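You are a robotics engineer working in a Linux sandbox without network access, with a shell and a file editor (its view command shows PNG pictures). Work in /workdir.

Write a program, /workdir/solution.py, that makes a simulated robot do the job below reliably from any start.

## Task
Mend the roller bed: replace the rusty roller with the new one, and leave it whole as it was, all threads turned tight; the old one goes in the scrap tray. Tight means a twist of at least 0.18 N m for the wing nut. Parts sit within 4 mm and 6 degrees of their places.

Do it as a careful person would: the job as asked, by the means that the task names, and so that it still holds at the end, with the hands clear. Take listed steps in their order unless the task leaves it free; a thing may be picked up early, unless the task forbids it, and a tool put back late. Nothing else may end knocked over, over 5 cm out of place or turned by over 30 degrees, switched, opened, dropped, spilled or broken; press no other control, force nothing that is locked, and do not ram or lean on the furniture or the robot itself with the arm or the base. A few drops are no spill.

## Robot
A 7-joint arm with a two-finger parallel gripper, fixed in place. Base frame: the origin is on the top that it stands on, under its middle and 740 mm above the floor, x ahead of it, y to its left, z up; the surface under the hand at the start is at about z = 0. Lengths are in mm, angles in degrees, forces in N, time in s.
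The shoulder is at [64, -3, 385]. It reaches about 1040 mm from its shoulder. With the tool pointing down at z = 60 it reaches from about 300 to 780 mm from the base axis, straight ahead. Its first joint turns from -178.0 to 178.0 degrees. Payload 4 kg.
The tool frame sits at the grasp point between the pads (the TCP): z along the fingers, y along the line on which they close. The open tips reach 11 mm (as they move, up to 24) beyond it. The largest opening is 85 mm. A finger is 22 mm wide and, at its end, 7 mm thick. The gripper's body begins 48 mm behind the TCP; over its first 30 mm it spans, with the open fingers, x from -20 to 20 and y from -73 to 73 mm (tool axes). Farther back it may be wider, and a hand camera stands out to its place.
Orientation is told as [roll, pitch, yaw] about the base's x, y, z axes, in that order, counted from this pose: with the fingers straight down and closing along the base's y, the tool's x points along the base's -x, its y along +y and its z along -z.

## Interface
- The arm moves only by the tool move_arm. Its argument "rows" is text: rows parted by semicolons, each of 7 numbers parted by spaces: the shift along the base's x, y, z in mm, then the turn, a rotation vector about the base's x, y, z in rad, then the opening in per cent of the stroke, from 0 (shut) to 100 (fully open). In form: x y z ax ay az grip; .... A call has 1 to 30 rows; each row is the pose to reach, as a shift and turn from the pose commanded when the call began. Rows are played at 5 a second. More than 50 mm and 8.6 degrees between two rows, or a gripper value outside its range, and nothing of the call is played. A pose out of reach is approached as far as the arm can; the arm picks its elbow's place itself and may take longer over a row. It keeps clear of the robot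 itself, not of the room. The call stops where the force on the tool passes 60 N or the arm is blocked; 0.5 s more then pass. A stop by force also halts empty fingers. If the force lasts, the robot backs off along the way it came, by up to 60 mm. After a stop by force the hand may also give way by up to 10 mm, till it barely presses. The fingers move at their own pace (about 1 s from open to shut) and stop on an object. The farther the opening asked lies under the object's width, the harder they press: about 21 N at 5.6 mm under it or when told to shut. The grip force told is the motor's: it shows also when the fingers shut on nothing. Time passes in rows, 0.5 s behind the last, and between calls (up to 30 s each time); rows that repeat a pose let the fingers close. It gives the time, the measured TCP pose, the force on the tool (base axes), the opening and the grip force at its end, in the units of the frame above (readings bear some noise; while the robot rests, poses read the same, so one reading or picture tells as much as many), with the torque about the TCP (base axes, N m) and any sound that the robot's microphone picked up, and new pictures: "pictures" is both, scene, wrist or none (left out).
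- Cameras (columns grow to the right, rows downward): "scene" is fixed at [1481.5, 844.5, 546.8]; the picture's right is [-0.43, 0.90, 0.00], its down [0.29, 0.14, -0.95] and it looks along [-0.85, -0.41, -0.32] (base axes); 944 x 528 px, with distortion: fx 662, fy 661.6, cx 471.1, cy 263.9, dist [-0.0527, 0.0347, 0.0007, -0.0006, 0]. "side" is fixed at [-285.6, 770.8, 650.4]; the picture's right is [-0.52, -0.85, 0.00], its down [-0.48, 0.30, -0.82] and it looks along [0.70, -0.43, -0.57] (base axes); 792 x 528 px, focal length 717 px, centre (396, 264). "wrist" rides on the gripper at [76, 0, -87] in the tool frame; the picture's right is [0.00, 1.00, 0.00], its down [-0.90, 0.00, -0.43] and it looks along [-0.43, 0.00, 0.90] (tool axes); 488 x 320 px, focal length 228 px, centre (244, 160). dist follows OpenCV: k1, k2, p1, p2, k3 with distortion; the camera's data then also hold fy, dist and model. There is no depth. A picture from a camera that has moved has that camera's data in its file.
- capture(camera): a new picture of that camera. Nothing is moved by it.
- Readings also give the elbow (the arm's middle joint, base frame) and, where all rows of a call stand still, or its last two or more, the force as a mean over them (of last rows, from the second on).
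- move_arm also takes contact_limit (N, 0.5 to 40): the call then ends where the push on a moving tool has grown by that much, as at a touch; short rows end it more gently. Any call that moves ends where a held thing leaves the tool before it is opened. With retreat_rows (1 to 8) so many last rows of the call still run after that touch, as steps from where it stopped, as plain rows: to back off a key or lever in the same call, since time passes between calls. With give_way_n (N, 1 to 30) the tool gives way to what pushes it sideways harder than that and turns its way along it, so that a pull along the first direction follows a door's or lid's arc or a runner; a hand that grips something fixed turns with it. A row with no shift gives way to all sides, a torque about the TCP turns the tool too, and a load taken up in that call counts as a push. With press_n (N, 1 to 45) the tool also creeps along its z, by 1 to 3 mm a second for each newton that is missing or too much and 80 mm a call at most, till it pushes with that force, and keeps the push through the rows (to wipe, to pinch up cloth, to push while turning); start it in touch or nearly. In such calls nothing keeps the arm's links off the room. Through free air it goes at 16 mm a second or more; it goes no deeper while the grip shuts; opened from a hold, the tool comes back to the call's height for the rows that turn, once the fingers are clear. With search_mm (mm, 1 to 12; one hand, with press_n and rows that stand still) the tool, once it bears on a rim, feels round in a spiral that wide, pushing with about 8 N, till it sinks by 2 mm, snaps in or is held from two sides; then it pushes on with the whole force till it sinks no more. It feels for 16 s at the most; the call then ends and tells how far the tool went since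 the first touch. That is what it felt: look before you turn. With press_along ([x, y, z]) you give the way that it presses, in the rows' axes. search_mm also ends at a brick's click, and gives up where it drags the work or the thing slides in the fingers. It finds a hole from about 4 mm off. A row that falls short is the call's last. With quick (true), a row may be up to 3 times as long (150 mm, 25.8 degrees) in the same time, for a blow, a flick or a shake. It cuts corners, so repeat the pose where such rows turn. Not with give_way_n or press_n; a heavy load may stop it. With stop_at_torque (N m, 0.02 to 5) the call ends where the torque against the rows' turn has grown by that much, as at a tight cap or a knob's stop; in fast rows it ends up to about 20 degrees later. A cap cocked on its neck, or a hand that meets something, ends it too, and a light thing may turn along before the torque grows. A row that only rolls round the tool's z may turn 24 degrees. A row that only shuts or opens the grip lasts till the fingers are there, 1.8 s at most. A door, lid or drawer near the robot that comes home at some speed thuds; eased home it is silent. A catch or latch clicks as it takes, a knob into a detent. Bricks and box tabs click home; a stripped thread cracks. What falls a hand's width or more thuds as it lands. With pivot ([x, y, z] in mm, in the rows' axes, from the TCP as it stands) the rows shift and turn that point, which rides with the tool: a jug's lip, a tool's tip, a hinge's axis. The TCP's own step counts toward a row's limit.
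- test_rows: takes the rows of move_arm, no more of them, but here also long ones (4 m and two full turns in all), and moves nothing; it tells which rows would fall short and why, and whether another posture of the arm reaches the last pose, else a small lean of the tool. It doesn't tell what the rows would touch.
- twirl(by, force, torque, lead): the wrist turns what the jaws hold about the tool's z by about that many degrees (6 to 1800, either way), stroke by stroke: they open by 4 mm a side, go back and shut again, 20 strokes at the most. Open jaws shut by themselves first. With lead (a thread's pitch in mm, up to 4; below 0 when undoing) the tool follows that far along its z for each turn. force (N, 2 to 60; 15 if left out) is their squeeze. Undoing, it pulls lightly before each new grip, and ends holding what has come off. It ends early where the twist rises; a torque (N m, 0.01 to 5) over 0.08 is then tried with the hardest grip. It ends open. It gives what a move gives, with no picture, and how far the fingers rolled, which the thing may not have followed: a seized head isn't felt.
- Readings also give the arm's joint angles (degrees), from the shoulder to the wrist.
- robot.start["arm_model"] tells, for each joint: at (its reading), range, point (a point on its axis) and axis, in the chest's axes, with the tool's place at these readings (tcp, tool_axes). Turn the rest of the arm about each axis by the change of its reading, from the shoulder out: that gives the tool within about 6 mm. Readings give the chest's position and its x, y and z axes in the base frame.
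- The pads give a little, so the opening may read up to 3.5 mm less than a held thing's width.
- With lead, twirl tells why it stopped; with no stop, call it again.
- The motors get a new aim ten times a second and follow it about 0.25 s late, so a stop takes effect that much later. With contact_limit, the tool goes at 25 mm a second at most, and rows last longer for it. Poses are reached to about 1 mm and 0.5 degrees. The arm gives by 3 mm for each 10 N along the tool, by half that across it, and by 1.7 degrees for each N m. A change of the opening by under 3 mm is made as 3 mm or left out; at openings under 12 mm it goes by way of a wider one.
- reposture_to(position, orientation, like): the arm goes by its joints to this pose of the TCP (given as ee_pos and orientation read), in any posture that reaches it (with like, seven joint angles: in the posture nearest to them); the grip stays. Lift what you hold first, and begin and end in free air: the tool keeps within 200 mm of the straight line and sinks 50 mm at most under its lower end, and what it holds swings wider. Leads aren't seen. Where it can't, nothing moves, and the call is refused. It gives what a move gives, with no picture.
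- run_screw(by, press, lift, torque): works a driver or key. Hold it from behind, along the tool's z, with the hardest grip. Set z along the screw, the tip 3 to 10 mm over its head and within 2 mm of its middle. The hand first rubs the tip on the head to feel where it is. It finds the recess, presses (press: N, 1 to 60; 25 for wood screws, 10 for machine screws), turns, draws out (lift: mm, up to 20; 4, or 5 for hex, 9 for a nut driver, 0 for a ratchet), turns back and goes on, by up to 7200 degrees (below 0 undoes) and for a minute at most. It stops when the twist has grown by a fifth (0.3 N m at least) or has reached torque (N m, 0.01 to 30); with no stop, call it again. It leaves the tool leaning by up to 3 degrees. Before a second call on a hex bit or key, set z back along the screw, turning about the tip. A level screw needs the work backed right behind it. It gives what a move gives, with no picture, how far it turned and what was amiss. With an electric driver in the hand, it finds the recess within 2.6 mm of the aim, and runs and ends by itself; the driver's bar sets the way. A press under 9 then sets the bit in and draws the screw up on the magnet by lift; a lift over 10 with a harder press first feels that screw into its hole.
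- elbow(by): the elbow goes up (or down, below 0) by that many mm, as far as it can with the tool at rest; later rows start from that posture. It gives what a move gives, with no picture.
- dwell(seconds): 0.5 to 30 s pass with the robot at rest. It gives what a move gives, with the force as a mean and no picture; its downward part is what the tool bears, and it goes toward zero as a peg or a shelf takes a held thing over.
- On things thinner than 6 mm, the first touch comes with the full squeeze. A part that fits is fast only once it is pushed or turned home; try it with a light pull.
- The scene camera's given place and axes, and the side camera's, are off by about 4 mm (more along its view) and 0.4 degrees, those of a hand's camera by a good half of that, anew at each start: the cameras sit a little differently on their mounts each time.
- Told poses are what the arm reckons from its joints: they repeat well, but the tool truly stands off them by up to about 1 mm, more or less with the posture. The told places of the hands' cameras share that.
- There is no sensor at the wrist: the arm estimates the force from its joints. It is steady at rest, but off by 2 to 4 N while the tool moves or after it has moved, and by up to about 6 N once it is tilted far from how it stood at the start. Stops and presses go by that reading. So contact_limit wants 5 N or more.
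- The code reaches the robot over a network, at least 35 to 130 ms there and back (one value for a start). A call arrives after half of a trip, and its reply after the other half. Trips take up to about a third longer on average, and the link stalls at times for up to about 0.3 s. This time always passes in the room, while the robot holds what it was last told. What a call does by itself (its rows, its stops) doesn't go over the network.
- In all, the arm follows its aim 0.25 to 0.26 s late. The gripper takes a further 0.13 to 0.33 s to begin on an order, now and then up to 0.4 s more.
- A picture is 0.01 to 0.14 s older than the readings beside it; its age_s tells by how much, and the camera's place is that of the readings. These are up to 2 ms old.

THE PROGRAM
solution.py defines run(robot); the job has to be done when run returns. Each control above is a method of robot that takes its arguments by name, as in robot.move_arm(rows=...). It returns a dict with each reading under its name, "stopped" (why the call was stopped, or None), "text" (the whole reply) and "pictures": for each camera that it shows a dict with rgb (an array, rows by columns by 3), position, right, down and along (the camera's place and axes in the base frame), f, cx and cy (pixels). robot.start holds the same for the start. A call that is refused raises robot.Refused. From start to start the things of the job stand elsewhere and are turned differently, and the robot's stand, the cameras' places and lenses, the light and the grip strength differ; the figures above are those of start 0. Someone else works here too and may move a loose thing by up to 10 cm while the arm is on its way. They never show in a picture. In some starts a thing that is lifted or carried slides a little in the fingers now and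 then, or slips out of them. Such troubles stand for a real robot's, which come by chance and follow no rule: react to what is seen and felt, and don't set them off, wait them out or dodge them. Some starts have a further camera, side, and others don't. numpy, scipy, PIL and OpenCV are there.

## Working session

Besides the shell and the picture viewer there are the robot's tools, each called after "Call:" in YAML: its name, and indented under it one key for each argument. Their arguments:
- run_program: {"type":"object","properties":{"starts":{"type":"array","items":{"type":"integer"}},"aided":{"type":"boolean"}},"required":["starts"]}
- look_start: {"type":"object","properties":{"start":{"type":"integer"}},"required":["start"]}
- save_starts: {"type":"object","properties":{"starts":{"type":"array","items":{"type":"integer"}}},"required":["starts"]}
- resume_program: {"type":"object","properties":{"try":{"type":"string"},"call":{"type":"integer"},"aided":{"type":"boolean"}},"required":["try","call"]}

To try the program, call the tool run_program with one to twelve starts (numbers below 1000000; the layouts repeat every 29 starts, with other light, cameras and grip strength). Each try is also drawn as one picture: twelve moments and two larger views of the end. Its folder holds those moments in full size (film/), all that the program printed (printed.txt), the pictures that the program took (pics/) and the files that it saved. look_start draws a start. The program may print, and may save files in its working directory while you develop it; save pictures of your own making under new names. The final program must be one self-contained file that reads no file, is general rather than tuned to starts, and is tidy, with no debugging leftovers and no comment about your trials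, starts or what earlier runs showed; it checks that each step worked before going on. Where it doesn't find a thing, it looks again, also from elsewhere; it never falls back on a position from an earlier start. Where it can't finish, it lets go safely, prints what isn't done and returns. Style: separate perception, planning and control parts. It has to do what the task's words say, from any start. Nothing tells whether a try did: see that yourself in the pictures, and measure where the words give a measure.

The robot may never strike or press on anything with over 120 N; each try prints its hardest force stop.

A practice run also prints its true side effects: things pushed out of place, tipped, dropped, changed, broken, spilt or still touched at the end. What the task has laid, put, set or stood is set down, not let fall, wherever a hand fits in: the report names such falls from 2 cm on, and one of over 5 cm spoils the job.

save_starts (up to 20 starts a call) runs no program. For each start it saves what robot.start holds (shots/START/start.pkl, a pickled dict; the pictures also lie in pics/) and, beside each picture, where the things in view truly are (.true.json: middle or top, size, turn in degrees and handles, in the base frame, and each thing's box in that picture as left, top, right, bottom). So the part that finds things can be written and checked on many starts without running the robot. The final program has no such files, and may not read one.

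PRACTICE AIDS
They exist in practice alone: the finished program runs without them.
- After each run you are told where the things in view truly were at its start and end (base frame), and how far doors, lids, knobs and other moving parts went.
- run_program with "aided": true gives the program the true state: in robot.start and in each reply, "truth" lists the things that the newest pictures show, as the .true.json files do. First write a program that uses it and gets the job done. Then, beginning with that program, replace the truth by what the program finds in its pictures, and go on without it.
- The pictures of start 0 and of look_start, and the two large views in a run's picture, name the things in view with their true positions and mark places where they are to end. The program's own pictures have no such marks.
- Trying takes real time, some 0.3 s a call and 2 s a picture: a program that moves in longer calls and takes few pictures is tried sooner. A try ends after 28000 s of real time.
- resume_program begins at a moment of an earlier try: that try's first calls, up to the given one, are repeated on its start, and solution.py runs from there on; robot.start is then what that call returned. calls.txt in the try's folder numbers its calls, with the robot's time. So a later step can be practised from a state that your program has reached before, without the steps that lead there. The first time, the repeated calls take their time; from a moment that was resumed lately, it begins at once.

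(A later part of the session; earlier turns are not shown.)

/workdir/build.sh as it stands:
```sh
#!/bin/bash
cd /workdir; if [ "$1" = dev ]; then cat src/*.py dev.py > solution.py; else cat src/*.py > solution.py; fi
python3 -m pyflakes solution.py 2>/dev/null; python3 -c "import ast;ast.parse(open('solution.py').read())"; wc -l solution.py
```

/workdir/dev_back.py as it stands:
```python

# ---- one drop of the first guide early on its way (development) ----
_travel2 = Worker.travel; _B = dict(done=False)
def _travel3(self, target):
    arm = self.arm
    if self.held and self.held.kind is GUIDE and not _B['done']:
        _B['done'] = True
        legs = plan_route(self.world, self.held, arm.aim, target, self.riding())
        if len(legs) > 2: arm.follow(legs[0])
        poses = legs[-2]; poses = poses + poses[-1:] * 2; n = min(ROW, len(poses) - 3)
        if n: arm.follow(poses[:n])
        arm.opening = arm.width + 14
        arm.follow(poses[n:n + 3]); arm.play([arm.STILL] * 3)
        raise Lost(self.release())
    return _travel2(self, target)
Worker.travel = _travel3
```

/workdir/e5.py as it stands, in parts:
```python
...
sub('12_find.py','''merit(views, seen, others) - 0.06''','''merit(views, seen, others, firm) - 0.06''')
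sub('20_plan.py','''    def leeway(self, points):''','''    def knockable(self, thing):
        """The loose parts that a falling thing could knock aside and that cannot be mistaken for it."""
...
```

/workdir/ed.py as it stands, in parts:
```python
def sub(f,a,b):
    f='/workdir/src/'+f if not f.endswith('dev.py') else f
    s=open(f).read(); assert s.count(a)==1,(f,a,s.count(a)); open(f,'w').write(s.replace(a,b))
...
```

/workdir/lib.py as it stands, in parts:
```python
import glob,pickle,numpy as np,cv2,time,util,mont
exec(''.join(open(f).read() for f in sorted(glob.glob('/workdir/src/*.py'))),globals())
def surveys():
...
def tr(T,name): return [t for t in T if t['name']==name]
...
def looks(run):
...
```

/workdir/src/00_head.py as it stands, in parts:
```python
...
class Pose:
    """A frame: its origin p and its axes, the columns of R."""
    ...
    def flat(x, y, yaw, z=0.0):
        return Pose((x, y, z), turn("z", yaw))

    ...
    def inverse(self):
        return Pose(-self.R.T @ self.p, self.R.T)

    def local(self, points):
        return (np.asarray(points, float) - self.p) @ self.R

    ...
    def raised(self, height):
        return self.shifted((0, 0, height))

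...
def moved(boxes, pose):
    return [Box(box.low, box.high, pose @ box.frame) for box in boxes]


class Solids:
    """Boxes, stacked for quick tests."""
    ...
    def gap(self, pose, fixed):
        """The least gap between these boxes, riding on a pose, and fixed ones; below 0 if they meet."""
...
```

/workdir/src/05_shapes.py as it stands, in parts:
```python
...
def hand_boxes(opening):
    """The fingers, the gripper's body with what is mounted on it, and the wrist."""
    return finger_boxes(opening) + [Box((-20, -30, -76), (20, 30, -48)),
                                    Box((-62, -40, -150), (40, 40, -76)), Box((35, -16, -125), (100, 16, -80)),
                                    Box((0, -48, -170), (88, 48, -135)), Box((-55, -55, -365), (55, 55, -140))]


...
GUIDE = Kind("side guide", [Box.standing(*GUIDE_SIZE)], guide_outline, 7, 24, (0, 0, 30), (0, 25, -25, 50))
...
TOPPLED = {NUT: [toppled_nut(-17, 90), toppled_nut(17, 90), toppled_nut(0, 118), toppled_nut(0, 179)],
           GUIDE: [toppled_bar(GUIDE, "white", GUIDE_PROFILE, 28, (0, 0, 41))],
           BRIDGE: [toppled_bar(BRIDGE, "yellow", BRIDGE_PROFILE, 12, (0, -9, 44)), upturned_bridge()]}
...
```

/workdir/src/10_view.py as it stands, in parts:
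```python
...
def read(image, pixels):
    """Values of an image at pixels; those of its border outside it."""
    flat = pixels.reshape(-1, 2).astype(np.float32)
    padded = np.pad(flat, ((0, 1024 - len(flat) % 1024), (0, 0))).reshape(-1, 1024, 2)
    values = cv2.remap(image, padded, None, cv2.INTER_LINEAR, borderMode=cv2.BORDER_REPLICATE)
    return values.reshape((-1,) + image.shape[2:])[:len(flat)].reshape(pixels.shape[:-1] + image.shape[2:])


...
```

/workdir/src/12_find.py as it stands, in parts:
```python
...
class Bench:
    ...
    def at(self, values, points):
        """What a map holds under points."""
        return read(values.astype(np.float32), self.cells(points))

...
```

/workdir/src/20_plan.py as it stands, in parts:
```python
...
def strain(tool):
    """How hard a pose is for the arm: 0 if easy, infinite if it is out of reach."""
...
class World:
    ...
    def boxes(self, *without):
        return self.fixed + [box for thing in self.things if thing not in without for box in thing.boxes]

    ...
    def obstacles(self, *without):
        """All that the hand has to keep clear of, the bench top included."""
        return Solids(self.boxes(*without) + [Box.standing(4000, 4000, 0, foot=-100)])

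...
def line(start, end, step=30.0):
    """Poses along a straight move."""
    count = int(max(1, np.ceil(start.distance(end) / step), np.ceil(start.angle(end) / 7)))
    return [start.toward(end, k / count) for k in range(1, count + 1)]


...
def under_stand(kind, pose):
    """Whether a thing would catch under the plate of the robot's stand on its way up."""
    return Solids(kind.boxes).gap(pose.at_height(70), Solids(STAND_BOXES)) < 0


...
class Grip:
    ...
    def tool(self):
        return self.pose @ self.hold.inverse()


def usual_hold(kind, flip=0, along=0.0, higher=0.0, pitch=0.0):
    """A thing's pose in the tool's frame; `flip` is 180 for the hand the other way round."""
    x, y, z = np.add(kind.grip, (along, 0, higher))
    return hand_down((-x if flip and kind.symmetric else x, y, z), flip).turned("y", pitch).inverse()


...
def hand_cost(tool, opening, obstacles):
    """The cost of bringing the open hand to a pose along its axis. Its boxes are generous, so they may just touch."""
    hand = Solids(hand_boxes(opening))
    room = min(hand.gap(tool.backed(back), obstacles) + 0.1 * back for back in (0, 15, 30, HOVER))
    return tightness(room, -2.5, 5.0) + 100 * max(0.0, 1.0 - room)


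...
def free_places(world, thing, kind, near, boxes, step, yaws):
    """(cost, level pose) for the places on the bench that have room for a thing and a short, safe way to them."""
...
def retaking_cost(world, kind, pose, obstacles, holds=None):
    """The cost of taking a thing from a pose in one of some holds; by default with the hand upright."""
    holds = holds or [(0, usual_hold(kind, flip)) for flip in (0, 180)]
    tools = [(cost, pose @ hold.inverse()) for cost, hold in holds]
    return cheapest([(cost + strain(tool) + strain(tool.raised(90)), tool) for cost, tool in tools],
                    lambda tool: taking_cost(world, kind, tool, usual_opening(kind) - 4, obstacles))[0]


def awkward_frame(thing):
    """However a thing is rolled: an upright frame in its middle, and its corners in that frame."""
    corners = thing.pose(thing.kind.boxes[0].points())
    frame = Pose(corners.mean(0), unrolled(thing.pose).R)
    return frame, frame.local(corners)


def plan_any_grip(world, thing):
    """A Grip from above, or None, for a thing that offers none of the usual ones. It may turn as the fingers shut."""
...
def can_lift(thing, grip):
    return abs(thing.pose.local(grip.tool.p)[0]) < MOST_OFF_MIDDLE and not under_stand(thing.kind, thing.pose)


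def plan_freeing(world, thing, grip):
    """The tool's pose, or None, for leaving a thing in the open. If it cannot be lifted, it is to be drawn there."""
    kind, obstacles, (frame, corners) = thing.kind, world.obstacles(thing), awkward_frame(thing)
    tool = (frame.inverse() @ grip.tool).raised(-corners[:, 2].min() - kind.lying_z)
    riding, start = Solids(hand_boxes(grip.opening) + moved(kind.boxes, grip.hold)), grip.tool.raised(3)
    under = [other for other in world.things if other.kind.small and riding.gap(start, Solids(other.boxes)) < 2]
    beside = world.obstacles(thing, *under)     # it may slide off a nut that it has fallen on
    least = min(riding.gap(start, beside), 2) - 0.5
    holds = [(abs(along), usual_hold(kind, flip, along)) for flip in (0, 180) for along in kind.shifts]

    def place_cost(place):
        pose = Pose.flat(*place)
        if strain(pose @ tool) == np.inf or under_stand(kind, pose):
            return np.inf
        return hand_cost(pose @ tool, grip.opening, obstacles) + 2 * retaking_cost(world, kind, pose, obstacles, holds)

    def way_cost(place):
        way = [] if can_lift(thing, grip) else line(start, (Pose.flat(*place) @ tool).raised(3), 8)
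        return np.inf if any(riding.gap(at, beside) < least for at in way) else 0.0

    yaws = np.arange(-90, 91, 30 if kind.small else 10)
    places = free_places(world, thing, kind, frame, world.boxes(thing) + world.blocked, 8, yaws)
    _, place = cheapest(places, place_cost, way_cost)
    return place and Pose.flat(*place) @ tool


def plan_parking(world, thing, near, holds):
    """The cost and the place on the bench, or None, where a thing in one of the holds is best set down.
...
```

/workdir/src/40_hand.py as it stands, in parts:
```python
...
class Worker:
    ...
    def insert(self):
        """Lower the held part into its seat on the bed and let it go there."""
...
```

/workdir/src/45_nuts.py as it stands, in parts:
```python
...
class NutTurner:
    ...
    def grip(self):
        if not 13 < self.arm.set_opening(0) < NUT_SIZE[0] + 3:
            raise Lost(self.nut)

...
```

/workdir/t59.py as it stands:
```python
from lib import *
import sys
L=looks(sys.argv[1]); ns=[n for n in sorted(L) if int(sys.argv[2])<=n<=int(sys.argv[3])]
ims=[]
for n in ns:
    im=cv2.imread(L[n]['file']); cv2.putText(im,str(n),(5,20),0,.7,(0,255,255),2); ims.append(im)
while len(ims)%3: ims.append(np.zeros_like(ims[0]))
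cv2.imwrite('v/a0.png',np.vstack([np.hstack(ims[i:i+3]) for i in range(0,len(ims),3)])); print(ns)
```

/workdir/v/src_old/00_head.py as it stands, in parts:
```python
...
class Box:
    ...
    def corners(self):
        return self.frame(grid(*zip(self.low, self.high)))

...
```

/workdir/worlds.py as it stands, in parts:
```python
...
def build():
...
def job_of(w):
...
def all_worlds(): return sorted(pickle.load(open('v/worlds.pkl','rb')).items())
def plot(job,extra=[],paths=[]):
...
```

Call:
run_program:
  starts: [200,205,206,207,208,209,210,211]
  aided: true

```text
start 200: the program ran to its end; ended at 1271 s after 680 calls; force stops 0; side effects: none; picture: runs/060_start200/film.png
truly, at the start (base frame, mm): roller middle [342.0, 229.0, 47.0], turned 45.0 degrees; roller middle [387.0, 274.0, 47.0], turned 45.0 degrees; new roller middle [276.0, 418.0, 19.0], turned 158.0 degrees; roller middle [478.0, 365.0, 47.0], turned 45.0 degrees; side guide middle [477.0, 230.0, 68.0], turned 45.0 degrees; side guide middle [343.0, 364.0, 68.0], turned 45.0 degrees; gauge bridge middle [410.0, 297.0, 97.0], turned 45.0 degrees; wing nut middle [477.0, 230.0, 123.0], turned 45.0 degrees; wing nut middle [343.0, 364.0, 123.0], turned 45.0 degrees; rusty roller middle [433.0, 320.0, 47.0], turned 45.0 degrees; bed scrap top [652.0, 588.0, 4.0], turned 18.0 degrees
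truly, at the end (base frame, mm): roller middle [343.0, 230.0, 47.0], turned 45.0 degrees; roller middle [388.0, 275.0, 47.0], turned 45.0 degrees; new roller middle [433.0, 320.0, 47.0], turned -135.0 degrees; roller middle [478.0, 366.0, 47.0], turned 45.0 degrees; side guide middle [478.0, 230.0, 68.0], turned 45.0 degrees; side guide middle [344.0, 365.0, 68.0], turned 45.0 degrees; gauge bridge middle [410.0, 297.0, 97.0], turned 45.0 degrees; wing nut middle [477.0, 230.0, 123.0], turned 52.0 degrees; wing nut middle [343.0, 364.0, 123.0], turned -85.0 degrees; rusty roller middle [672.0, 594.0, 23.0], turned 17.0 degrees; bed scrap top [652.0, 588.0, 4.0], turned 18.0 degrees; leaflet middle [98.0, 507.0, 133.0], turned 50.0 degrees
The roller bed is mended.
DROP side guide i #221 z116; back #221; locate side guide #223; back #244; locate side guide #245; locate new roller #254; stand_up side guide #263; locate side guide #285; back #544; locate wing nut #545; stand_up wing nut #554; locate wing nut #576; back #678 calls 681 t 1270.6

start 205: the program ran to its end; ended at 1190 s after 649 calls; force stops 0; side effects: none; picture: runs/060_start205/film.png
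truly, at the start (base frame, mm): roller middle [655.0, -188.0, 47.0], turned 135.0 degrees; roller middle [610.0, -143.0, 47.0], turned 135.0 degrees; new roller middle [737.0, -299.0, 27.0], turned 135.0 degrees; roller middle [519.0, -52.0, 47.0], turned 135.0 degrees; side guide middle [654.0, -53.0, 68.0], turned 135.0 degrees; side guide middle [520.0, -187.0, 68.0], turned 135.0 degrees; gauge bridge middle [587.0, -120.0, 97.0], turned 135.0 degrees; wing nut middle [654.0, -53.0, 123.0], turned 135.0 degrees; wing nut middle [520.0, -187.0, 123.0], turned 135.0 degrees; rusty roller middle [564.0, -98.0, 47.0], turned 135.0 degrees; bed scrap top [324.0, 165.0, 4.0], turned 134.0 degrees; leaflet middle [327.0, -231.0, 133.0], turned 142.0 degrees
truly, at the end (base frame, mm): roller middle [655.0, -188.0, 47.0], turned 135.0 degrees; roller middle [610.0, -143.0, 47.0], turned 135.0 degrees; new roller middle [565.0, -97.0, 47.0], turned 135.0 degrees; roller middle [519.0, -52.0, 47.0], turned 135.0 degrees; side guide middle [654.0, -52.0, 68.0], turned 135.0 degrees; side guide middle [520.0, -187.0, 68.0], turned 135.0 degrees; gauge bridge middle [586.0, -120.0, 97.0], turned 135.0 degrees; wing nut middle [654.0, -53.0, 123.0], turned -135.0 degrees; wing nut middle [520.0, -187.0, 123.0], turned -150.0 degrees; rusty roller middle [322.0, 165.0, 23.0], turned 134.0 degrees; bed scrap top [324.0, 165.0, 4.0], turned 134.0 degrees; leaflet middle [318.0, -237.0, 133.0], turned 139.0 degrees
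The roller bed is mended.
back #227; locate side guide #228; stand_up side guide #237; locate side guide #263; back #397; locate side guide #398; back #427; locate side guide #428; back #547; locate wing nut #548; back #646 calls 649 t 1189.8

start 206: the program ran to its end; ended at 436 s after 231 calls; force stops 0; side effects: none; picture: runs/060_start206/film.png
truly, at the start (base frame, mm): roller middle [342.0, 300.0, 47.0], turned 45.0 degrees; roller middle [387.0, 345.0, 47.0], turned 45.0 degrees; new roller middle [232.0, 217.0, 27.0], turned 45.0 degrees; roller middle [478.0, 436.0, 47.0], turned 45.0 degrees; side guide middle [477.0, 301.0, 68.0], turned 45.0 degrees; side guide middle [343.0, 435.0, 68.0], turned 45.0 degrees; gauge bridge middle [410.0, 368.0, 97.0], turned 45.0 degrees; wing nut middle [477.0, 301.0, 123.0], turned 45.0 degrees; wing nut middle [343.0, 435.0, 123.0], turned 45.0 degrees; rusty roller middle [433.0, 390.0, 47.0], turned 45.0 degrees; bed scrap top [597.0, 575.0, 4.0], turned 33.0 degrees; leaflet middle [252.0, 656.0, 133.0], turned 44.0 degrees
truly, at the end (base frame, mm): roller middle [342.0, 300.0, 47.0], turned 45.0 degrees; roller middle [387.0, 345.0, 47.0], turned 45.0 degrees; new roller middle [232.0, 217.0, 27.0], turned 45.0 degrees; roller middle [478.0, 436.0, 47.0], turned 45.0 degrees; side guide middle [477.0, 301.0, 68.0], turned 45.0 degrees; side guide middle [237.0, 407.0, 12.0], turned 45.0 degrees; gauge bridge middle [258.0, 473.0, 15.0], turned -45.0 degrees; wing nut middle [563.0, 310.0, 11.0], turned 103.0 degrees; wing nut middle [369.0, 583.0, 11.0], turned 44.0 degrees; rusty roller middle [433.0, 390.0, 47.0], turned 45.0 degrees; bed scrap top [597.0, 575.0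, 4.0], turned 33.0 degrees; leaflet middle [252.0, 656.0, 133.0], turned 44.0 degrees
Stopped: the hand cannot get at the side guide. Not done: take off a side guide; take off a side guide; lay the rusty roller in the scrap tray; fit the new roller; put back a side guide; put back a side guide; put back the bridge; turn a wing nut on and tight; turn a wing nut on and tight.
back #219; locate side guide #220; stand_up side guide #229; get_free side guide #229; back #229 calls 232 t 435.9

start 207: the program ran to its end; ended at 992 s after 557 calls; force stops 0; side effects: none; picture: runs/060_start207/film.png
truly, at the start (base frame, mm): roller middle [546.0, 380.0, 47.0], turned 180.0 degrees; roller middle [482.0, 380.0, 47.0], turned 180.0 degrees; new roller middle [683.0, 360.0, 27.0], turned 180.0 degrees; roller middle [354.0, 380.0, 47.0], turned 180.0 degrees; side guide middle [450.0, 475.0, 68.0], turned -180.0 degrees; side guide middle [450.0, 285.0, 68.0], turned -180.0 degrees; gauge bridge middle [450.0, 380.0, 97.0], turned -180.0 degrees; wing nut middle [450.0, 475.0, 123.0], turned -180.0 degrees; wing nut middle [450.0, 285.0, 123.0], turned -180.0 degrees; rusty roller middle [418.0, 380.0, 47.0], turned 180.0 degrees; bed scrap top [130.0, 292.0, 4.0], turned 151.0 degrees; leaflet middle [533.0, 64.0, 133.0], turned -177.0 degrees
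truly, at the end (base frame, mm): roller middle [546.0, 380.0, 47.0], turned 180.0 degrees; roller middle [482.0, 380.0, 47.0], turned 180.0 degrees; new roller middle [418.0, 381.0, 47.0], turned -180.0 degrees; roller middle [354.0, 380.0, 47.0], turned 180.0 degrees; side guide middle [451.0, 476.0, 68.0], turned -180.0 degrees; side guide middle [451.0, 286.0, 68.0], turned -180.0 degrees; gauge bridge middle [450.0, 381.0, 97.0], turned -180.0 degrees; wing nut middle [450.0, 475.0, 123.0], turned -103.0 degrees; wing nut middle [450.0, 285.0, 123.0], turned -99.0 degrees; rusty roller middle [126.0, 314.0, 23.0], turned 151.0 degrees; bed scrap top [130.0, 292.0, 4.0], turned 151.0 degrees; scrap tray middle [130.0, 292.0, 20.0], turned 151.0 degrees; leaflet middle [533.0, 64.0, 133.0], turned -177.0 degrees
The roller bed is mended.
back #228; locate side guide #229; back #555 calls 558 t 991.9

start 208: the program ran to its end; ended at 1256 s after 689 calls; force stops 0; side effects: none; picture: runs/060_start208/film.png
truly, at the start (base frame, mm): roller middle [271.0, 371.0, 47.0], turned 45.0 degrees; roller middle [317.0, 416.0, 47.0], turned 45.0 degrees; new roller middle [161.0, 288.0, 27.0], turned 45.0 degrees; roller middle [407.0, 506.0, 47.0], turned 45.0 degrees; side guide middle [407.0, 371.0, 68.0], turned 45.0 degrees; side guide middle [272.0, 506.0, 68.0], turned 45.0 degrees; gauge bridge middle [339.0, 438.0, 97.0], turned 45.0 degrees; wing nut middle [407.0, 371.0, 123.0], turned 45.0 degrees; wing nut middle [272.0, 506.0, 123.0], turned 45.0 degrees; rusty roller middle [362.0, 461.0, 47.0], turned 45.0 degrees; bed scrap top [498.0, 649.0, 4.0], turned 44.0 degrees; leaflet middle [142.0, 677.0, 133.0], turned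 52.0 degrees
truly, at the end (base frame, mm): roller middle [271.0, 371.0, 47.0], turned 45.0 degrees; roller middle [317.0, 416.0, 47.0], turned 45.0 degrees; new roller middle [362.0, 461.0, 47.0], turned 45.0 degrees; roller middle [407.0, 506.0, 47.0], turned 45.0 degrees; side guide middle [407.0, 372.0, 68.0], turned 45.0 degrees; side guide middle [272.0, 505.0, 68.0], turned 45.0 degrees; gauge bridge middle [339.0, 438.0, 97.0], turned 45.0 degrees; wing nut middle [407.0, 371.0, 123.0], turned -93.0 degrees; wing nut middle [272.0, 506.0, 123.0], turned 141.0 degrees; rusty roller middle [498.0, 650.0, 23.0], turned 44.0 degrees; bed scrap top [498.0, 649.0, 4.0], turned 44.0 degrees; leaflet middle [142.0, 677.0, 133.0], turned 52.0 degrees; scrap tray middle [498.0, 649.0, 20.0], turned 44.0 degrees
The roller bed is mended.
back #217; locate side guide #218; locate bridge #227; stand_up side guide #236; locate side guide #276; back #590; locate wing nut #591; back #687 calls 690 t 1255.4

start 209: the program ran to its end; ended at 1083 s after 599 calls; force stops 0; side effects: none; picture: runs/060_start209/film.png
truly, at the start (base frame, mm): roller middle [236.0, 335.0, 47.0], turned 45.0 degrees; roller middle [281.0, 380.0, 47.0], turned 45.0 degrees; new roller middle [125.0, 253.0, 27.0], turned 45.0 degrees; roller middle [372.0, 471.0, 47.0], turned 45.0 degrees; side guide middle [371.0, 336.0, 68.0], turned 45.0 degrees; side guide middle [237.0, 470.0, 68.0], turned 45.0 degrees; gauge bridge middle [304.0, 403.0, 97.0], turned 45.0 degrees; wing nut middle [371.0, 336.0, 123.0], turned 45.0 degrees; wing nut middle [237.0, 470.0, 123.0], turned 45.0 degrees; rusty roller middle [327.0, 426.0, 47.0], turned 45.0 degrees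; bed scrap top [436.0, 699.0, 4.0], turned 33.0 degrees
truly, at the end (base frame, mm): roller middle [237.0, 336.0, 47.0], turned 45.0 degrees; roller middle [282.0, 381.0, 47.0], turned 45.0 degrees; new roller middle [327.0, 425.0, 47.0], turned 45.0 degrees; roller middle [372.0, 472.0, 47.0], turned 45.0 degrees; side guide middle [372.0, 337.0, 68.0], turned 45.0 degrees; side guide middle [238.0, 471.0, 68.0], turned 45.0 degrees; gauge bridge middle [304.0, 404.0, 97.0], turned 45.0 degrees; wing nut middle [371.0, 336.0, 123.0], turned -81.0 degrees; wing nut middle [237.0, 470.0, 123.0], turned 121.0 degrees; rusty roller middle [435.0, 698.0, 23.0], turned 33.0 degrees; bed scrap top [437.0, 700.0, 4.0], turned 32.0 degrees; leaflet middle [-7.0, 624.0, 133.0], turned 48.0 degrees; scrap tray middle [437.0, 700.0, 20.0], turned 32.0 degrees
The roller bed is mended.
back #217; locate side guide #218; stand_up side guide #227; back #235; locate side guide #237; stand_up side guide #247; locate side guide #269; back #597 calls 600 t 1083.3

start 210: the program ran to its end; ended at 1163 s after 637 calls; force stops 0; side effects: none; picture: runs/060_start210/film.png
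truly, at the start (base frame, mm): roller middle [655.0, -117.0, 47.0], turned 135.0 degrees; roller middle [610.0, -72.0, 47.0], turned 135.0 degrees; new roller middle [737.0, -228.0, 27.0], turned 135.0 degrees; roller middle [519.0, 19.0, 47.0], turned 135.0 degrees; side guide middle [654.0, 18.0, 68.0], turned 135.0 degrees; side guide middle [520.0, -116.0, 68.0], turned 135.0 degrees; gauge bridge middle [587.0, -49.0, 97.0], turned 135.0 degrees; wing nut middle [654.0, 18.0, 123.0], turned 135.0 degrees; wing nut middle [520.0, -116.0, 123.0], turned 135.0 degrees; rusty roller middle [564.0, -27.0, 47.0], turned 135.0 degrees; bed scrap top [317.0, 143.0, 4.0], turned 144.0 degrees; leaflet middle [293.0, -245.0, 133.0], turned 138.0 degrees
truly, at the end (base frame, mm): roller middle [655.0, -117.0, 47.0], turned 135.0 degrees; roller middle [609.0, -71.0, 47.0], turned 135.0 degrees; new roller middle [565.0, -26.0, 47.0], turned 135.0 degrees; roller middle [519.0, 19.0, 47.0], turned 135.0 degrees; side guide middle [655.0, 19.0, 68.0], turned 135.0 degrees; side guide middle [521.0, -117.0, 68.0], turned 135.0 degrees; gauge bridge middle [587.0, -49.0, 97.0], turned 135.0 degrees; wing nut middle [654.0, 18.0, 123.0], turned -119.0 degrees; wing nut middle [520.0, -116.0, 123.0], turned -133.0 degrees; rusty roller middle [314.0, 142.0, 23.0], turned 144.0 degrees; bed scrap top [317.0, 143.0, 4.0], turned 144.0 degrees; leaflet middle [293.0, -245.0, 133.0], turned 138.0 degrees; scrap tray middle [317.0, 143.0, 20.0], turned 144.0 degrees
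The roller bed is mended.
back #222; locate side guide #223; stand_up side guide #232; locate side guide #256; back #372; locate side guide #373; DROP side guide i #392 z66; back #392; locate side guide #394; back #635 calls 638 t 1163.2

start 211: the program ran to its end; ended at 1166 s after 668 calls; force stops 0; side effects: none; picture: runs/060_start211/film.png
truly, at the start (base frame, mm): roller middle [165.0, 264.0, 47.0], turned 45.0 degrees; roller middle [211.0, 310.0, 47.0], turned 45.0 degrees; new roller middle [75.0, 460.0, 19.0], turned -48.0 degrees; roller middle [301.0, 400.0, 47.0], turned 45.0 degrees; side guide middle [300.0, 265.0, 68.0], turned 45.0 degrees; side guide middle [166.0, 400.0, 68.0], turned 45.0 degrees; gauge bridge middle [233.0, 332.0, 97.0], turned 45.0 degrees; wing nut middle [300.0, 265.0, 123.0], turned 45.0 degrees; wing nut middle [166.0, 400.0, 123.0], turned 45.0 degrees; rusty roller middle [256.0, 355.0, 47.0], turned 45.0 degrees; bed scrap top [399.0, 701.0, 4.0], turned 11.0 degrees
truly, at the end (base frame, mm): roller middle [165.0, 264.0, 47.0], turned 45.0 degrees; roller middle [211.0, 310.0, 47.0], turned 45.0 degrees; new roller middle [256.0, 356.0, 47.0], turned 45.0 degrees; roller middle [301.0, 400.0, 47.0], turned 45.0 degrees; side guide middle [301.0, 265.0, 68.0], turned 45.0 degrees; side guide middle [167.0, 400.0, 68.0], turned 45.0 degrees; gauge bridge middle [233.0, 334.0, 97.0], turned 45.0 degrees; wing nut middle [300.0, 265.0, 123.0], turned -6.0 degrees; wing nut middle [166.0, 400.0, 123.0], turned 122.0 degrees; rusty roller middle [393.0, 701.0, 23.0], turned 11.0 degrees; bed scrap top [399.0, 701.0, 4.0], turned 11.0 degrees; leaflet middle [-12.0, 605.0, 133.0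], turned 41.0 degrees
The roller bed is mended.
back #238; locate side guide #239; back #465; back #666 calls 669 t 1166.1
```

```bash
cd /workdir; sed -n 1,12p runs/060_start206/log.txt | cut -c1-160; tail -9 runs/060_start206/log.txt | cut -c1-200; python3 t59.py 060_start206 220 229; python3 - <<'EOF'
import os; os.chdir('/workdir')
import sys; sys.path.insert(0,'.')
from lib import *
L=looks('060_start205'); last=None
for n in sorted(L):
    t=tr(L[n]['truth'] or [],'leaflet')
    if t and (last is None or np.linalg.norm(np.subtract(t[0]['centre'],last))>1.5): last=t[0]['centre']; print(n,last,t[0]['yaw'])
EOF
```

```text
> survey  #0
  = [409.8 367.   -0.4][ 0.  0. 45.] mount [ 0.4  1.6 -2.   0.2  0.1  0.1]
    wing nut [477.  299.8 111.6][ 0.  0. 45.] -> [545.8 303.    0. ][  0.   0. 135.]
    wing nut [342.6 434.1 111.6][ 0.  0. 45.] -> [369.8 583.    0. ][ 0.  0. 45.]
    side guide [477.  299.8  53.6][ 0.  0. 45.] -> [ 25.8 319.    0. ][  0.    0.  -37.5]
    side guide [342.6 434.1  53.6][ 0.  0. 45.] -> [ 57.8 383.    0. ][  0.    0.  -22.5]
    bridge [409.8 367.   81.6][  0.   0. 135.] -> [257.8 471.    0. ][ 0.  0. 45.]
    rusty roller [432.4 389.6  46.6][  0.   0. 135.] -> None
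    leaflet [317.3 585.4   0. ][ 0.   0.  43.6] -> None
    scrap tray [597.3 574.5  -0.4][  0.    0.  122.8] -> None
    new roller [231.1 216.2  25.8][  0.    0.4 135.1] -> None
    roller rest [232.5 219.   -0.2][  0.   0. 133.] -> None
> back_off  #219
> locate side guide #220
  = TOPPLED [236.6 406.1  -0. ][ 0.   0.  45.3] ERR [-0.4 -0.9 -0. ] yaw 0.3 tilt 90
> stand_up side guide #229
  > take side guide #229
    > get_free side guide #229
    ! Trouble('the hand cannot get at the side guide')
  ! Trouble('the hand cannot get at the side guide')
> back_off  #229
[224, 227, 229]
6 [327.0, -231.0, 133.0] 142.0
232 [318.0, -237.0, 133.0] 139.0
```

View /workdir/v/a0.png

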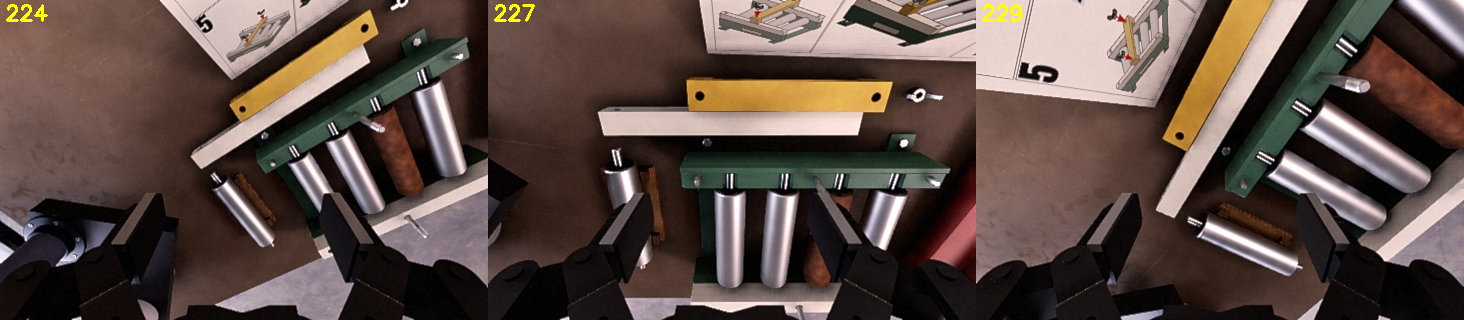

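```bash
cd /workdir && cat > t61.py <<'EOF'
from worlds import *
import worlds
worlds.build()
W=dict(all_worlds()); job=job_of(W[206]); w=job.world
E=lambda p,r:Pose(np.array(p,float),Rotation.from_euler('xyz',r,degrees=True).as_matrix())
job.nuts[0].pose=E((545.8,303,0),(0,0,135)); job.nuts[1].pose=E((369.8,583,0),(0,0,45)); job.bridge.pose=E((257.8,471,0),(0,0,45))
g=job.guides[0]
g.kind=TOPPLED[GUIDE][0]; g.pose=E((236.6,406.1,0),(0,0,45.3))
t=time.time(); grip=plan_any_grip(w,g); print('grip',grip and (g.pose.local(grip.tool.p),grip.opening,grip.tool.tilt),time.time()-t)
ex=[]
if grip:
    t=time.time(); end=plan_freeing(w,g,grip); print('end',end and end.p,time.time()-t, can_lift(g,grip))
    ex=moved(hand_boxes(grip.opening),grip.tool)+(moved(g.kind.boxes,end@grip.hold) if end else [])
cv2.imwrite('v/a0.png',cv2.resize(plot(job,ex),None,fx=2,fy=2))
EOF
python3 t61.py
```

```text
grip (array([-82.,  -0.,  26.]), np.float64(48.00000000000004), 180.0) 0.3335745334625244
end None 4.87787652015686 False
```

```bash
cd /workdir && cat > e7.py <<'EOF'
from ed import *
sub('20_plan.py','''    places = free_places(world, thing, kind, frame, world.boxes(thing) + world.blocked, 8, yaws)
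''','''    places = free_places(world, thing, kind, frame, world.boxes(thing) + world.blocked, 8, yaws)
    if not can_lift(thing, grip):       # or lengthwise, just so far that its middle comes free
        middles = [frame((shift, 0, 0)) for shift in range(-150, 151, 10)]
        places += [(900, (*middle[:2], frame.yaw, kind.lying_z))
                   for middle in middles if world.bench.at(world.bench.edge, middle[None])[0] > 60]
''')
EOF
PYTHONPATH=. python3 e7.py; python3 t61.py; cat v/reg.log; ls v/r[ab]?
```

```text
grip (array([-82.,  -0.,  26.]), np.float64(48.00000000000004), 180.0) 0.3223438262939453
end None 4.980263710021973 Falsels: cannot access 'v/r[ab]?': No such file or directory
```

View /workdir/v/a0.png

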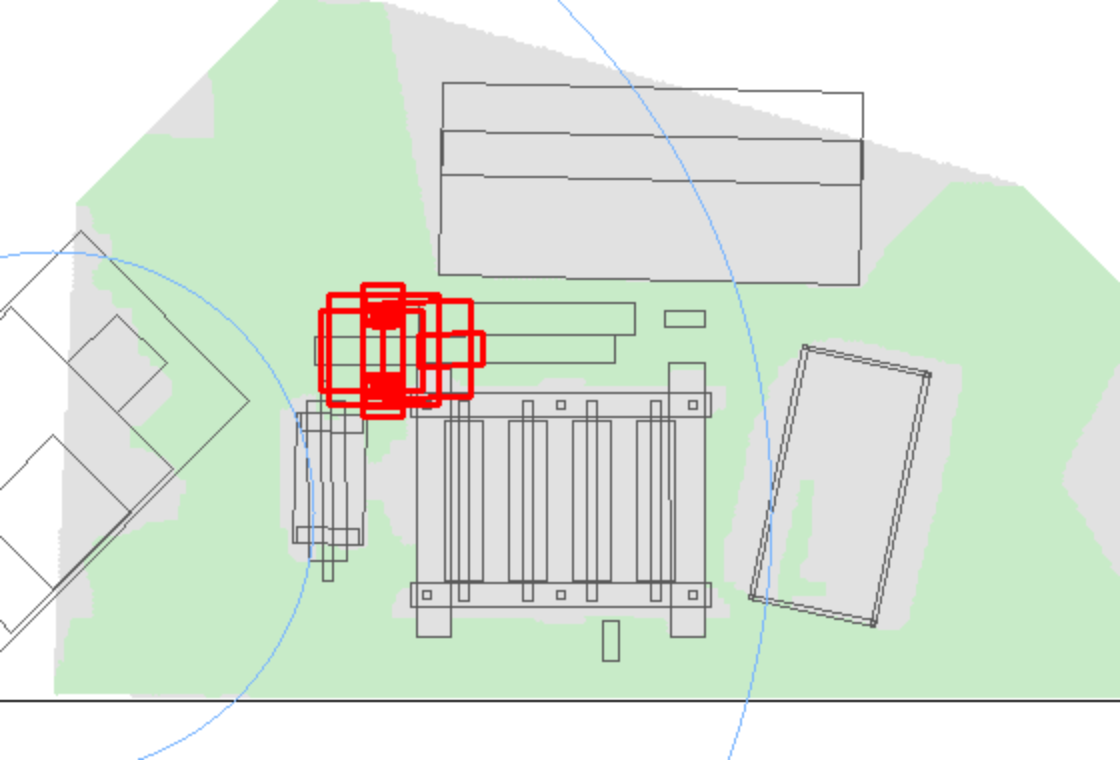

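```bash
cd /workdir && cp t61.py t62.py && cat >> t62.py <<'EOF'
kind, obstacles, (frame, corners) = g.kind, w.obstacles(g), awkward_frame(g)
tool = (frame.inverse() @ grip.tool).raised(-corners[:, 2].min() - kind.lying_z)
riding, start = Solids(hand_boxes(grip.opening) + moved(kind.boxes, grip.hold)), grip.tool.raised(3)
least = min(riding.gap(start, obstacles), 2) - 0.5
print('least %.1f'%least)
holds = [(abs(along), usual_hold(kind, flip, along)) for flip in (0, 180) for along in kind.shifts]
for sh in range(-150,1,10):
    m=frame((sh,0,0)); pose=Pose.flat(m[0],m[1],frame.yaw,0)
    a=strain(pose@tool); b=under_stand(kind,pose); h=hand_cost(pose @ tool, grip.opening, obstacles); r=retaking_cost(w, kind, pose, obstacles, holds)
    way=line(start,(pose@tool).raised(3),8); mm=min(riding.gap(at,obstacles) for at in way)
    print(sh,'strain %.0f'%a,b,'hand %.0f retake %.0f way %.1f'%(h,r,mm))
EOF
python3 t62.py; ps aux | grep t48 | head -3
```

```text
grip (array([-82.,  -0.,  26.]), np.float64(48.00000000000004), 180.0) 0.35425662994384766
end None 4.662884950637817 False
least -1.6
-150 strain inf True hand inf retake 25 way -28.2
-140 strain inf True hand inf retake 19 way -21.6
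-130 strain inf True hand inf retake 15 way -13.9
-120 strain inf True hand inf retake 10 way -7.4
-110 strain inf True hand 4 retake 0 way -7.4
-100 strain inf False hand 0 retake 0 way -7.4
-90 strain inf False hand 6 retake 0 way -7.4
-80 strain 8 False hand 6 retake 0 way -7.4
-70 strain 5 False hand inf retake 6 way -7.4
-60 strain 2 False hand inf retake 21 way -7.4
-50 strain 0 False hand inf retake 21 way -7.4
-40 strain 0 False hand 27 retake inf way -1.1
-30 strain 0 False hand 6 retake inf way -1.1
-20 strain 0 False hand 6 retake inf way -1.1
-10 strain 0 False hand 0 retake inf way -1.1
0 strain 0 False hand 0 retake inf way -1.1
agent    16815  0.0  0.1   5260  4168 ?        S    01:35   0:00 sh -c python3 t48.py v/rb 0 1; python3 t48.py v/rb 1 1; python3 t48.py v/ra 0 0; python3 t48.py v/ra 1 0
agent    17078  0.0  0.0   4320  2660 ?        S    01:51   0:00 grep t48
```

```bash
cd /workdir && cat > e8.py <<'EOF'
from ed import *
sub('20_plan.py','''    riding, start = Solids(hand_boxes(grip.opening) + moved(kind.boxes, grip.hold)), grip.tool.raised(3)
''','''    width = min(grip.opening, np.ptp(tool.local(corners)[:, 1]))
    riding, start = Solids(hand_boxes(width) + moved(kind.boxes, grip.hold)), grip.tool.raised(3)
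''')
EOF
PYTHONPATH=. python3 e8.py; python3 t61.py; python3 - <<'EOF'
src=open('/workdir/t58.py').read().split("kind, obstacles, (frame")[0]
import os; os.chdir('/workdir'); import sys; sys.path.insert(0,'/workdir')
exec(src)
EOF
```

```text
grip (array([-82.,  -0.,  26.]), np.float64(48.00000000000004), 180.0) 0.3593635559082031
end [123. 291.  26.] 3.584407091140747 False
grip (array([-82.,  -2.,  24.]), np.float64(51.476963926647734), 177.89999999999893) 0.28018760681152344
end [208. 241.  26.] 3.512396812438965 False
```

```bash
cd /workdir; ./build.sh dev; echo "ROW=4" >> solution.py; cat dev_back.py >> solution.py; python3 -c "import solution"
```

```text
2513 solution.py
```

Call:
run_program:
  starts: [206,212,213,214,215,216]
  aided: true

```text
start 206: the program ran to its end; ended at 979 s after 544 calls; force stops 0; side effects: none; picture: runs/061_start206/film.png
truly, at the start (base frame, mm): roller middle [342.0, 300.0, 47.0], turned 45.0 degrees; roller middle [387.0, 345.0, 47.0], turned 45.0 degrees; new roller middle [232.0, 217.0, 27.0], turned 45.0 degrees; roller middle [478.0, 436.0, 47.0], turned 45.0 degrees; side guide middle [477.0, 301.0, 68.0], turned 45.0 degrees; side guide middle [343.0, 435.0, 68.0], turned 45.0 degrees; gauge bridge middle [410.0, 368.0, 97.0], turned 45.0 degrees; wing nut middle [477.0, 301.0, 123.0], turned 45.0 degrees; wing nut middle [343.0, 435.0, 123.0], turned 45.0 degrees; rusty roller middle [433.0, 390.0, 47.0], turned 45.0 degrees; bed scrap top [597.0, 575.0, 4.0], turned 33.0 degrees; leaflet middle [252.0, 656.0, 133.0], turned 44.0 degrees
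truly, at the end (base frame, mm): roller middle [342.0, 300.0, 47.0], turned 45.0 degrees; roller middle [387.0, 345.0, 47.0], turned 45.0 degrees; new roller middle [434.0, 390.0, 47.0], turned 45.0 degrees; roller middle [478.0, 436.0, 47.0], turned 45.0 degrees; side guide middle [478.0, 301.0, 68.0], turned 45.0 degrees; side guide middle [344.0, 436.0, 68.0], turned 45.0 degrees; gauge bridge middle [411.0, 368.0, 97.0], turned 45.0 degrees; wing nut middle [477.0, 301.0, 123.0], turned 60.0 degrees; wing nut middle [343.0, 435.0, 123.0], turned 102.0 degrees; rusty roller middle [595.0, 574.0, 23.0], turned 33.0 degrees; bed scrap top [597.0, 575.0, 4.0], turned 33.0 degrees; leaflet middle [252.0, 656.0, 133.0], turned 44.0 degrees; scrap tray middle [597.0, 575.0, 20.0], turned 33.0 degrees
The roller bed is mended.
back #219; locate side guide #220; back #542 calls 545 t 978.6

start 212: the program ran to its end; ended at 1043 s after 574 calls; force stops 0; side effects: none; picture: runs/061_start212/film.png
truly, at the start (base frame, mm): roller middle [454.0, -80.0, 47.0], turned 0.0 degrees; roller middle [518.0, -80.0, 47.0], turned 0.0 degrees; new roller middle [477.0, 92.0, 19.0], turned -106.0 degrees; roller middle [646.0, -80.0, 47.0], turned 0.0 degrees; side guide middle [550.0, -175.0, 68.0], turned 0.0 degrees; side guide middle [550.0, 15.0, 68.0], turned 0.0 degrees; gauge bridge middle [550.0, -80.0, 97.0], turned 0.0 degrees; wing nut middle [550.0, -175.0, 123.0], turned 0.0 degrees; wing nut middle [550.0, 15.0, 123.0], turned 0.0 degrees; rusty roller middle [582.0, -80.0, 47.0], turned 0.0 degrees; bed scrap top [934.0, 35.0, 4.0], turned 18.0 degrees
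truly, at the end (base frame, mm): roller middle [454.0, -80.0, 47.0], turned 0.0 degrees; roller middle [518.0, -80.0, 47.0], turned 0.0 degrees; new roller middle [581.0, -79.0, 47.0], turned 180.0 degrees; roller middle [646.0, -80.0, 47.0], turned 0.0 degrees; side guide middle [550.0, -175.0, 68.0], turned 0.0 degrees; side guide middle [551.0, 15.0, 68.0], turned 0.0 degrees; gauge bridge middle [551.0, -81.0, 97.0], turned 0.0 degrees; wing nut middle [550.0, -175.0, 123.0], turned -174.0 degrees; wing nut middle [550.0, 15.0, 123.0], turned -125.0 degrees; rusty roller middle [967.0, 45.0, 23.0], turned 17.0 degrees; bed scrap top [934.0, 36.0, 4.0], turned 18.0 degrees; leaflet middle [601.0, 289.0, 133.0], turned 3.0 degrees
The roller bed is mended.
back #227; locate side guide #228; back #280; locate new roller #281; back #572 calls 575 t 1043.4

start 213: the program ran to its end; ended at 1215 s after 663 calls; force stops 0; side effects: none; picture: runs/061_start213/film.png
truly, at the start (base frame, mm): roller middle [726.0, -188.0, 47.0], turned 135.0 degrees; roller middle [680.0, -143.0, 47.0], turned 135.0 degrees; new roller middle [808.0, -298.0, 27.0], turned 135.0 degrees; roller middle [590.0, -52.0, 47.0], turned 135.0 degrees; side guide middle [725.0, -53.0, 68.0], turned 135.0 degrees; side guide middle [591.0, -187.0, 68.0], turned 135.0 degrees; gauge bridge middle [658.0, -120.0, 97.0], turned 135.0 degrees; wing nut middle [725.0, -53.0, 123.0], turned 135.0 degrees; wing nut middle [591.0, -187.0, 123.0], turned 135.0 degrees; rusty roller middle [635.0, -97.0, 47.0], turned 135.0 degrees; bed scrap top [299.0, 85.0, 4.0], turned 143.0 degrees; scrap tray middle [299.0, 85.0, 20.0], turned 143.0 degrees
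truly, at the end (base frame, mm): roller middle [726.0, -188.0, 47.0], turned 135.0 degrees; roller middle [680.0, -143.0, 47.0], turned 135.0 degrees; new roller middle [636.0, -96.0, 47.0], turned -45.0 degrees; roller middle [589.0, -52.0, 47.0], turned 135.0 degrees; side guide middle [726.0, -53.0, 68.0], turned 135.0 degrees; side guide middle [591.0, -187.0, 68.0], turned 135.0 degrees; gauge bridge middle [658.0, -120.0, 97.0], turned 135.0 degrees; wing nut middle [725.0, -53.0, 123.0], turned -107.0 degrees; wing nut middle [591.0, -187.0, 123.0], turned -149.0 degrees; rusty roller middle [299.0, 86.0, 23.0], turned 142.0 degrees; bed scrap top [299.0, 85.0, 4.0], turned 143.0 degrees; leaflet middle [442.0, -287.0, 133.0], turned 142.0 degrees
The roller bed is mended.
DROP wing nut is  #103 z165; back #103; locate wing nut #105; get_free wing nut #114; back #127; locate wing nut #129; back #282; locate side guide #283; back #450; locate wing nut #451; get_free wing nut #461; back #474; locate wing nut #476; back #661 calls 664 t 1214.8

start 214: the program ran to its end; ended at 911 s after 483 calls; force stops 0; side effects: none; picture: runs/061_start214/film.png
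truly, at the start (base frame, mm): roller middle [307.0, 335.0, 47.0], turned 45.0 degrees; roller middle [352.0, 380.0, 47.0], turned 45.0 degrees; new roller middle [196.0, 253.0, 27.0], turned 45.0 degrees; roller middle [443.0, 471.0, 47.0], turned 45.0 degrees; side guide middle [442.0, 336.0, 68.0], turned 45.0 degrees; side guide middle [308.0, 470.0, 68.0], turned 45.0 degrees; gauge bridge middle [375.0, 403.0, 97.0], turned 45.0 degrees; wing nut middle [442.0, 336.0, 123.0], turned 45.0 degrees; wing nut middle [307.0, 470.0, 123.0], turned 45.0 degrees; rusty roller middle [397.0, 426.0, 47.0], turned 45.0 degrees; bed scrap top [590.0, 699.0, 4.0], turned 26.0 degrees
truly, at the end (base frame, mm): roller middle [307.0, 335.0, 47.0], turned 45.0 degrees; roller middle [352.0, 380.0, 47.0], turned 45.0 degrees; new roller middle [398.0, 426.0, 47.0], turned 45.0 degrees; roller middle [443.0, 471.0, 47.0], turned 45.0 degrees; side guide middle [442.0, 337.0, 68.0], turned 45.0 degrees; side guide middle [308.0, 471.0, 68.0], turned 45.0 degrees; gauge bridge middle [346.0, 375.0, 98.0], turned -142.0 degrees; wing nut middle [527.0, 348.0, 11.0], turned 151.0 degrees; wing nut middle [190.0, 483.0, 11.0], turned 45.0 degrees; rusty roller middle [622.0, 705.0, 23.0], turned 25.0 degrees; bed scrap top [590.0, 699.0, 4.0], turned 26.0 degrees; leaflet middle [57.0, 528.0, 133.0], turned 50.0 degrees; scrap tray middle [590.0, 699.0, 20.0], turned 26.0 degrees
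Stopped: the bridge could not be set down. Not done: put back the bridge; turn a wing nut on and tight; turn a wing nut on and tight.
back #233; locate side guide #234; back #300; locate rusty roller #301; back #321; locate new roller #322; back #373; locate side guide #374; back #478; back #480 calls 484 t 910.9

start 215: the program ran to its end; ended at 975 s after 545 calls; force stops 0; side effects: none; picture: runs/061_start215/film.png
truly, at the start (base frame, mm): roller middle [454.0, 70.0, 47.0], turned 0.0 degrees; roller middle [518.0, 70.0, 47.0], turned 0.0 degrees; new roller middle [374.0, 157.0, 19.0], turned 15.0 degrees; roller middle [646.0, 70.0, 47.0], turned 0.0 degrees; side guide middle [550.0, -25.0, 68.0], turned 0.0 degrees; side guide middle [550.0, 165.0, 68.0], turned 0.0 degrees; gauge bridge middle [550.0, 70.0, 97.0], turned 0.0 degrees; wing nut middle [550.0, -25.0, 123.0], turned 0.0 degrees; wing nut middle [550.0, 165.0, 123.0], turned 0.0 degrees; rusty roller middle [582.0, 70.0, 47.0], turned 0.0 degrees; bed scrap top [795.0, 95.0, 4.0], turned -1.0 degrees; leaflet middle [635.0, 392.0, 133.0], turned 7.0 degrees
truly, at the end (base frame, mm): roller middle [454.0, 70.0, 47.0], turned 0.0 degrees; roller middle [518.0, 70.0, 47.0], turned 0.0 degrees; new roller middle [582.0, 70.0, 47.0], turned 0.0 degrees; roller middle [646.0, 70.0, 47.0], turned 0.0 degrees; side guide middle [551.0, -24.0, 68.0], turned 0.0 degrees; side guide middle [551.0, 165.0, 68.0], turned 0.0 degrees; gauge bridge middle [551.0, 71.0, 97.0], turned 0.0 degrees; wing nut middle [550.0, -25.0, 123.0], turned 41.0 degrees; wing nut middle [550.0, 165.0, 123.0], turned 62.0 degrees; rusty roller middle [787.0, 95.0, 23.0], turned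 -1.0 degrees; bed scrap top [795.0, 95.0, 4.0], turned -1.0 degrees; leaflet middle [635.0, 392.0, 133.0], turned 7.0 degrees; scrap tray middle [795.0, 95.0, 20.0], turned -1.0 degrees
The roller bed is mended.
back #236; locate side guide #237; back #543 calls 546 t 974.6

start 216: the program ran to its end; ended at 1344 s after 715 calls; force stops 0; side effects: none; picture: runs/061_start216/film.png
truly, at the start (base frame, mm): roller middle [229.0, -342.0, 47.0], turned -45.0 degrees; roller middle [274.0, -387.0, 47.0], turned -45.0 degrees; new roller middle [147.0, -232.0, 27.0], turned -45.0 degrees; roller middle [365.0, -478.0, 47.0], turned -45.0 degrees; side guide middle [230.0, -477.0, 68.0], turned -45.0 degrees; side guide middle [364.0, -343.0, 68.0], turned -45.0 degrees; gauge bridge middle [297.0, -410.0, 97.0], turned -45.0 degrees; wing nut middle [230.0, -477.0, 123.0], turned -45.0 degrees; wing nut middle [364.0, -343.0, 123.0], turned -45.0 degrees; rusty roller middle [320.0, -433.0, 47.0], turned -45.0 degrees; bed scrap top [565.0, -712.0, 4.0], turned -13.0 degrees
truly, at the end (base frame, mm): roller middle [230.0, -343.0, 47.0], turned -45.0 degrees; roller middle [275.0, -388.0, 47.0], turned -45.0 degrees; new roller middle [321.0, -433.0, 47.0], turned 135.0 degrees; roller middle [365.0, -479.0, 47.0], turned -45.0 degrees; side guide middle [230.0, -477.0, 68.0], turned -45.0 degrees; side guide middle [365.0, -343.0, 68.0], turned -45.0 degrees; gauge bridge middle [297.0, -410.0, 97.0], turned -45.0 degrees; wing nut middle [230.0, -477.0, 123.0], turned 158.0 degrees; wing nut middle [364.0, -343.0, 123.0], turned 174.0 degrees; rusty roller middle [583.0, -715.0, 23.0], turned 166.0 degrees; bed scrap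 top [565.0, -712.0, 4.0], turned -13.0 degrees
The roller bed is mended.
back #222; locate side guide #223; get_free side guide #240; back #253; locate side guide #255; stand_up side guide #264; locate side guide #287; back #392; locate side guide #393; DROP side guide i #432 z64; back #432; locate side guide #434; back #488; locate wing nut #489; back #621; back #713 calls 716 t 1344.4
```

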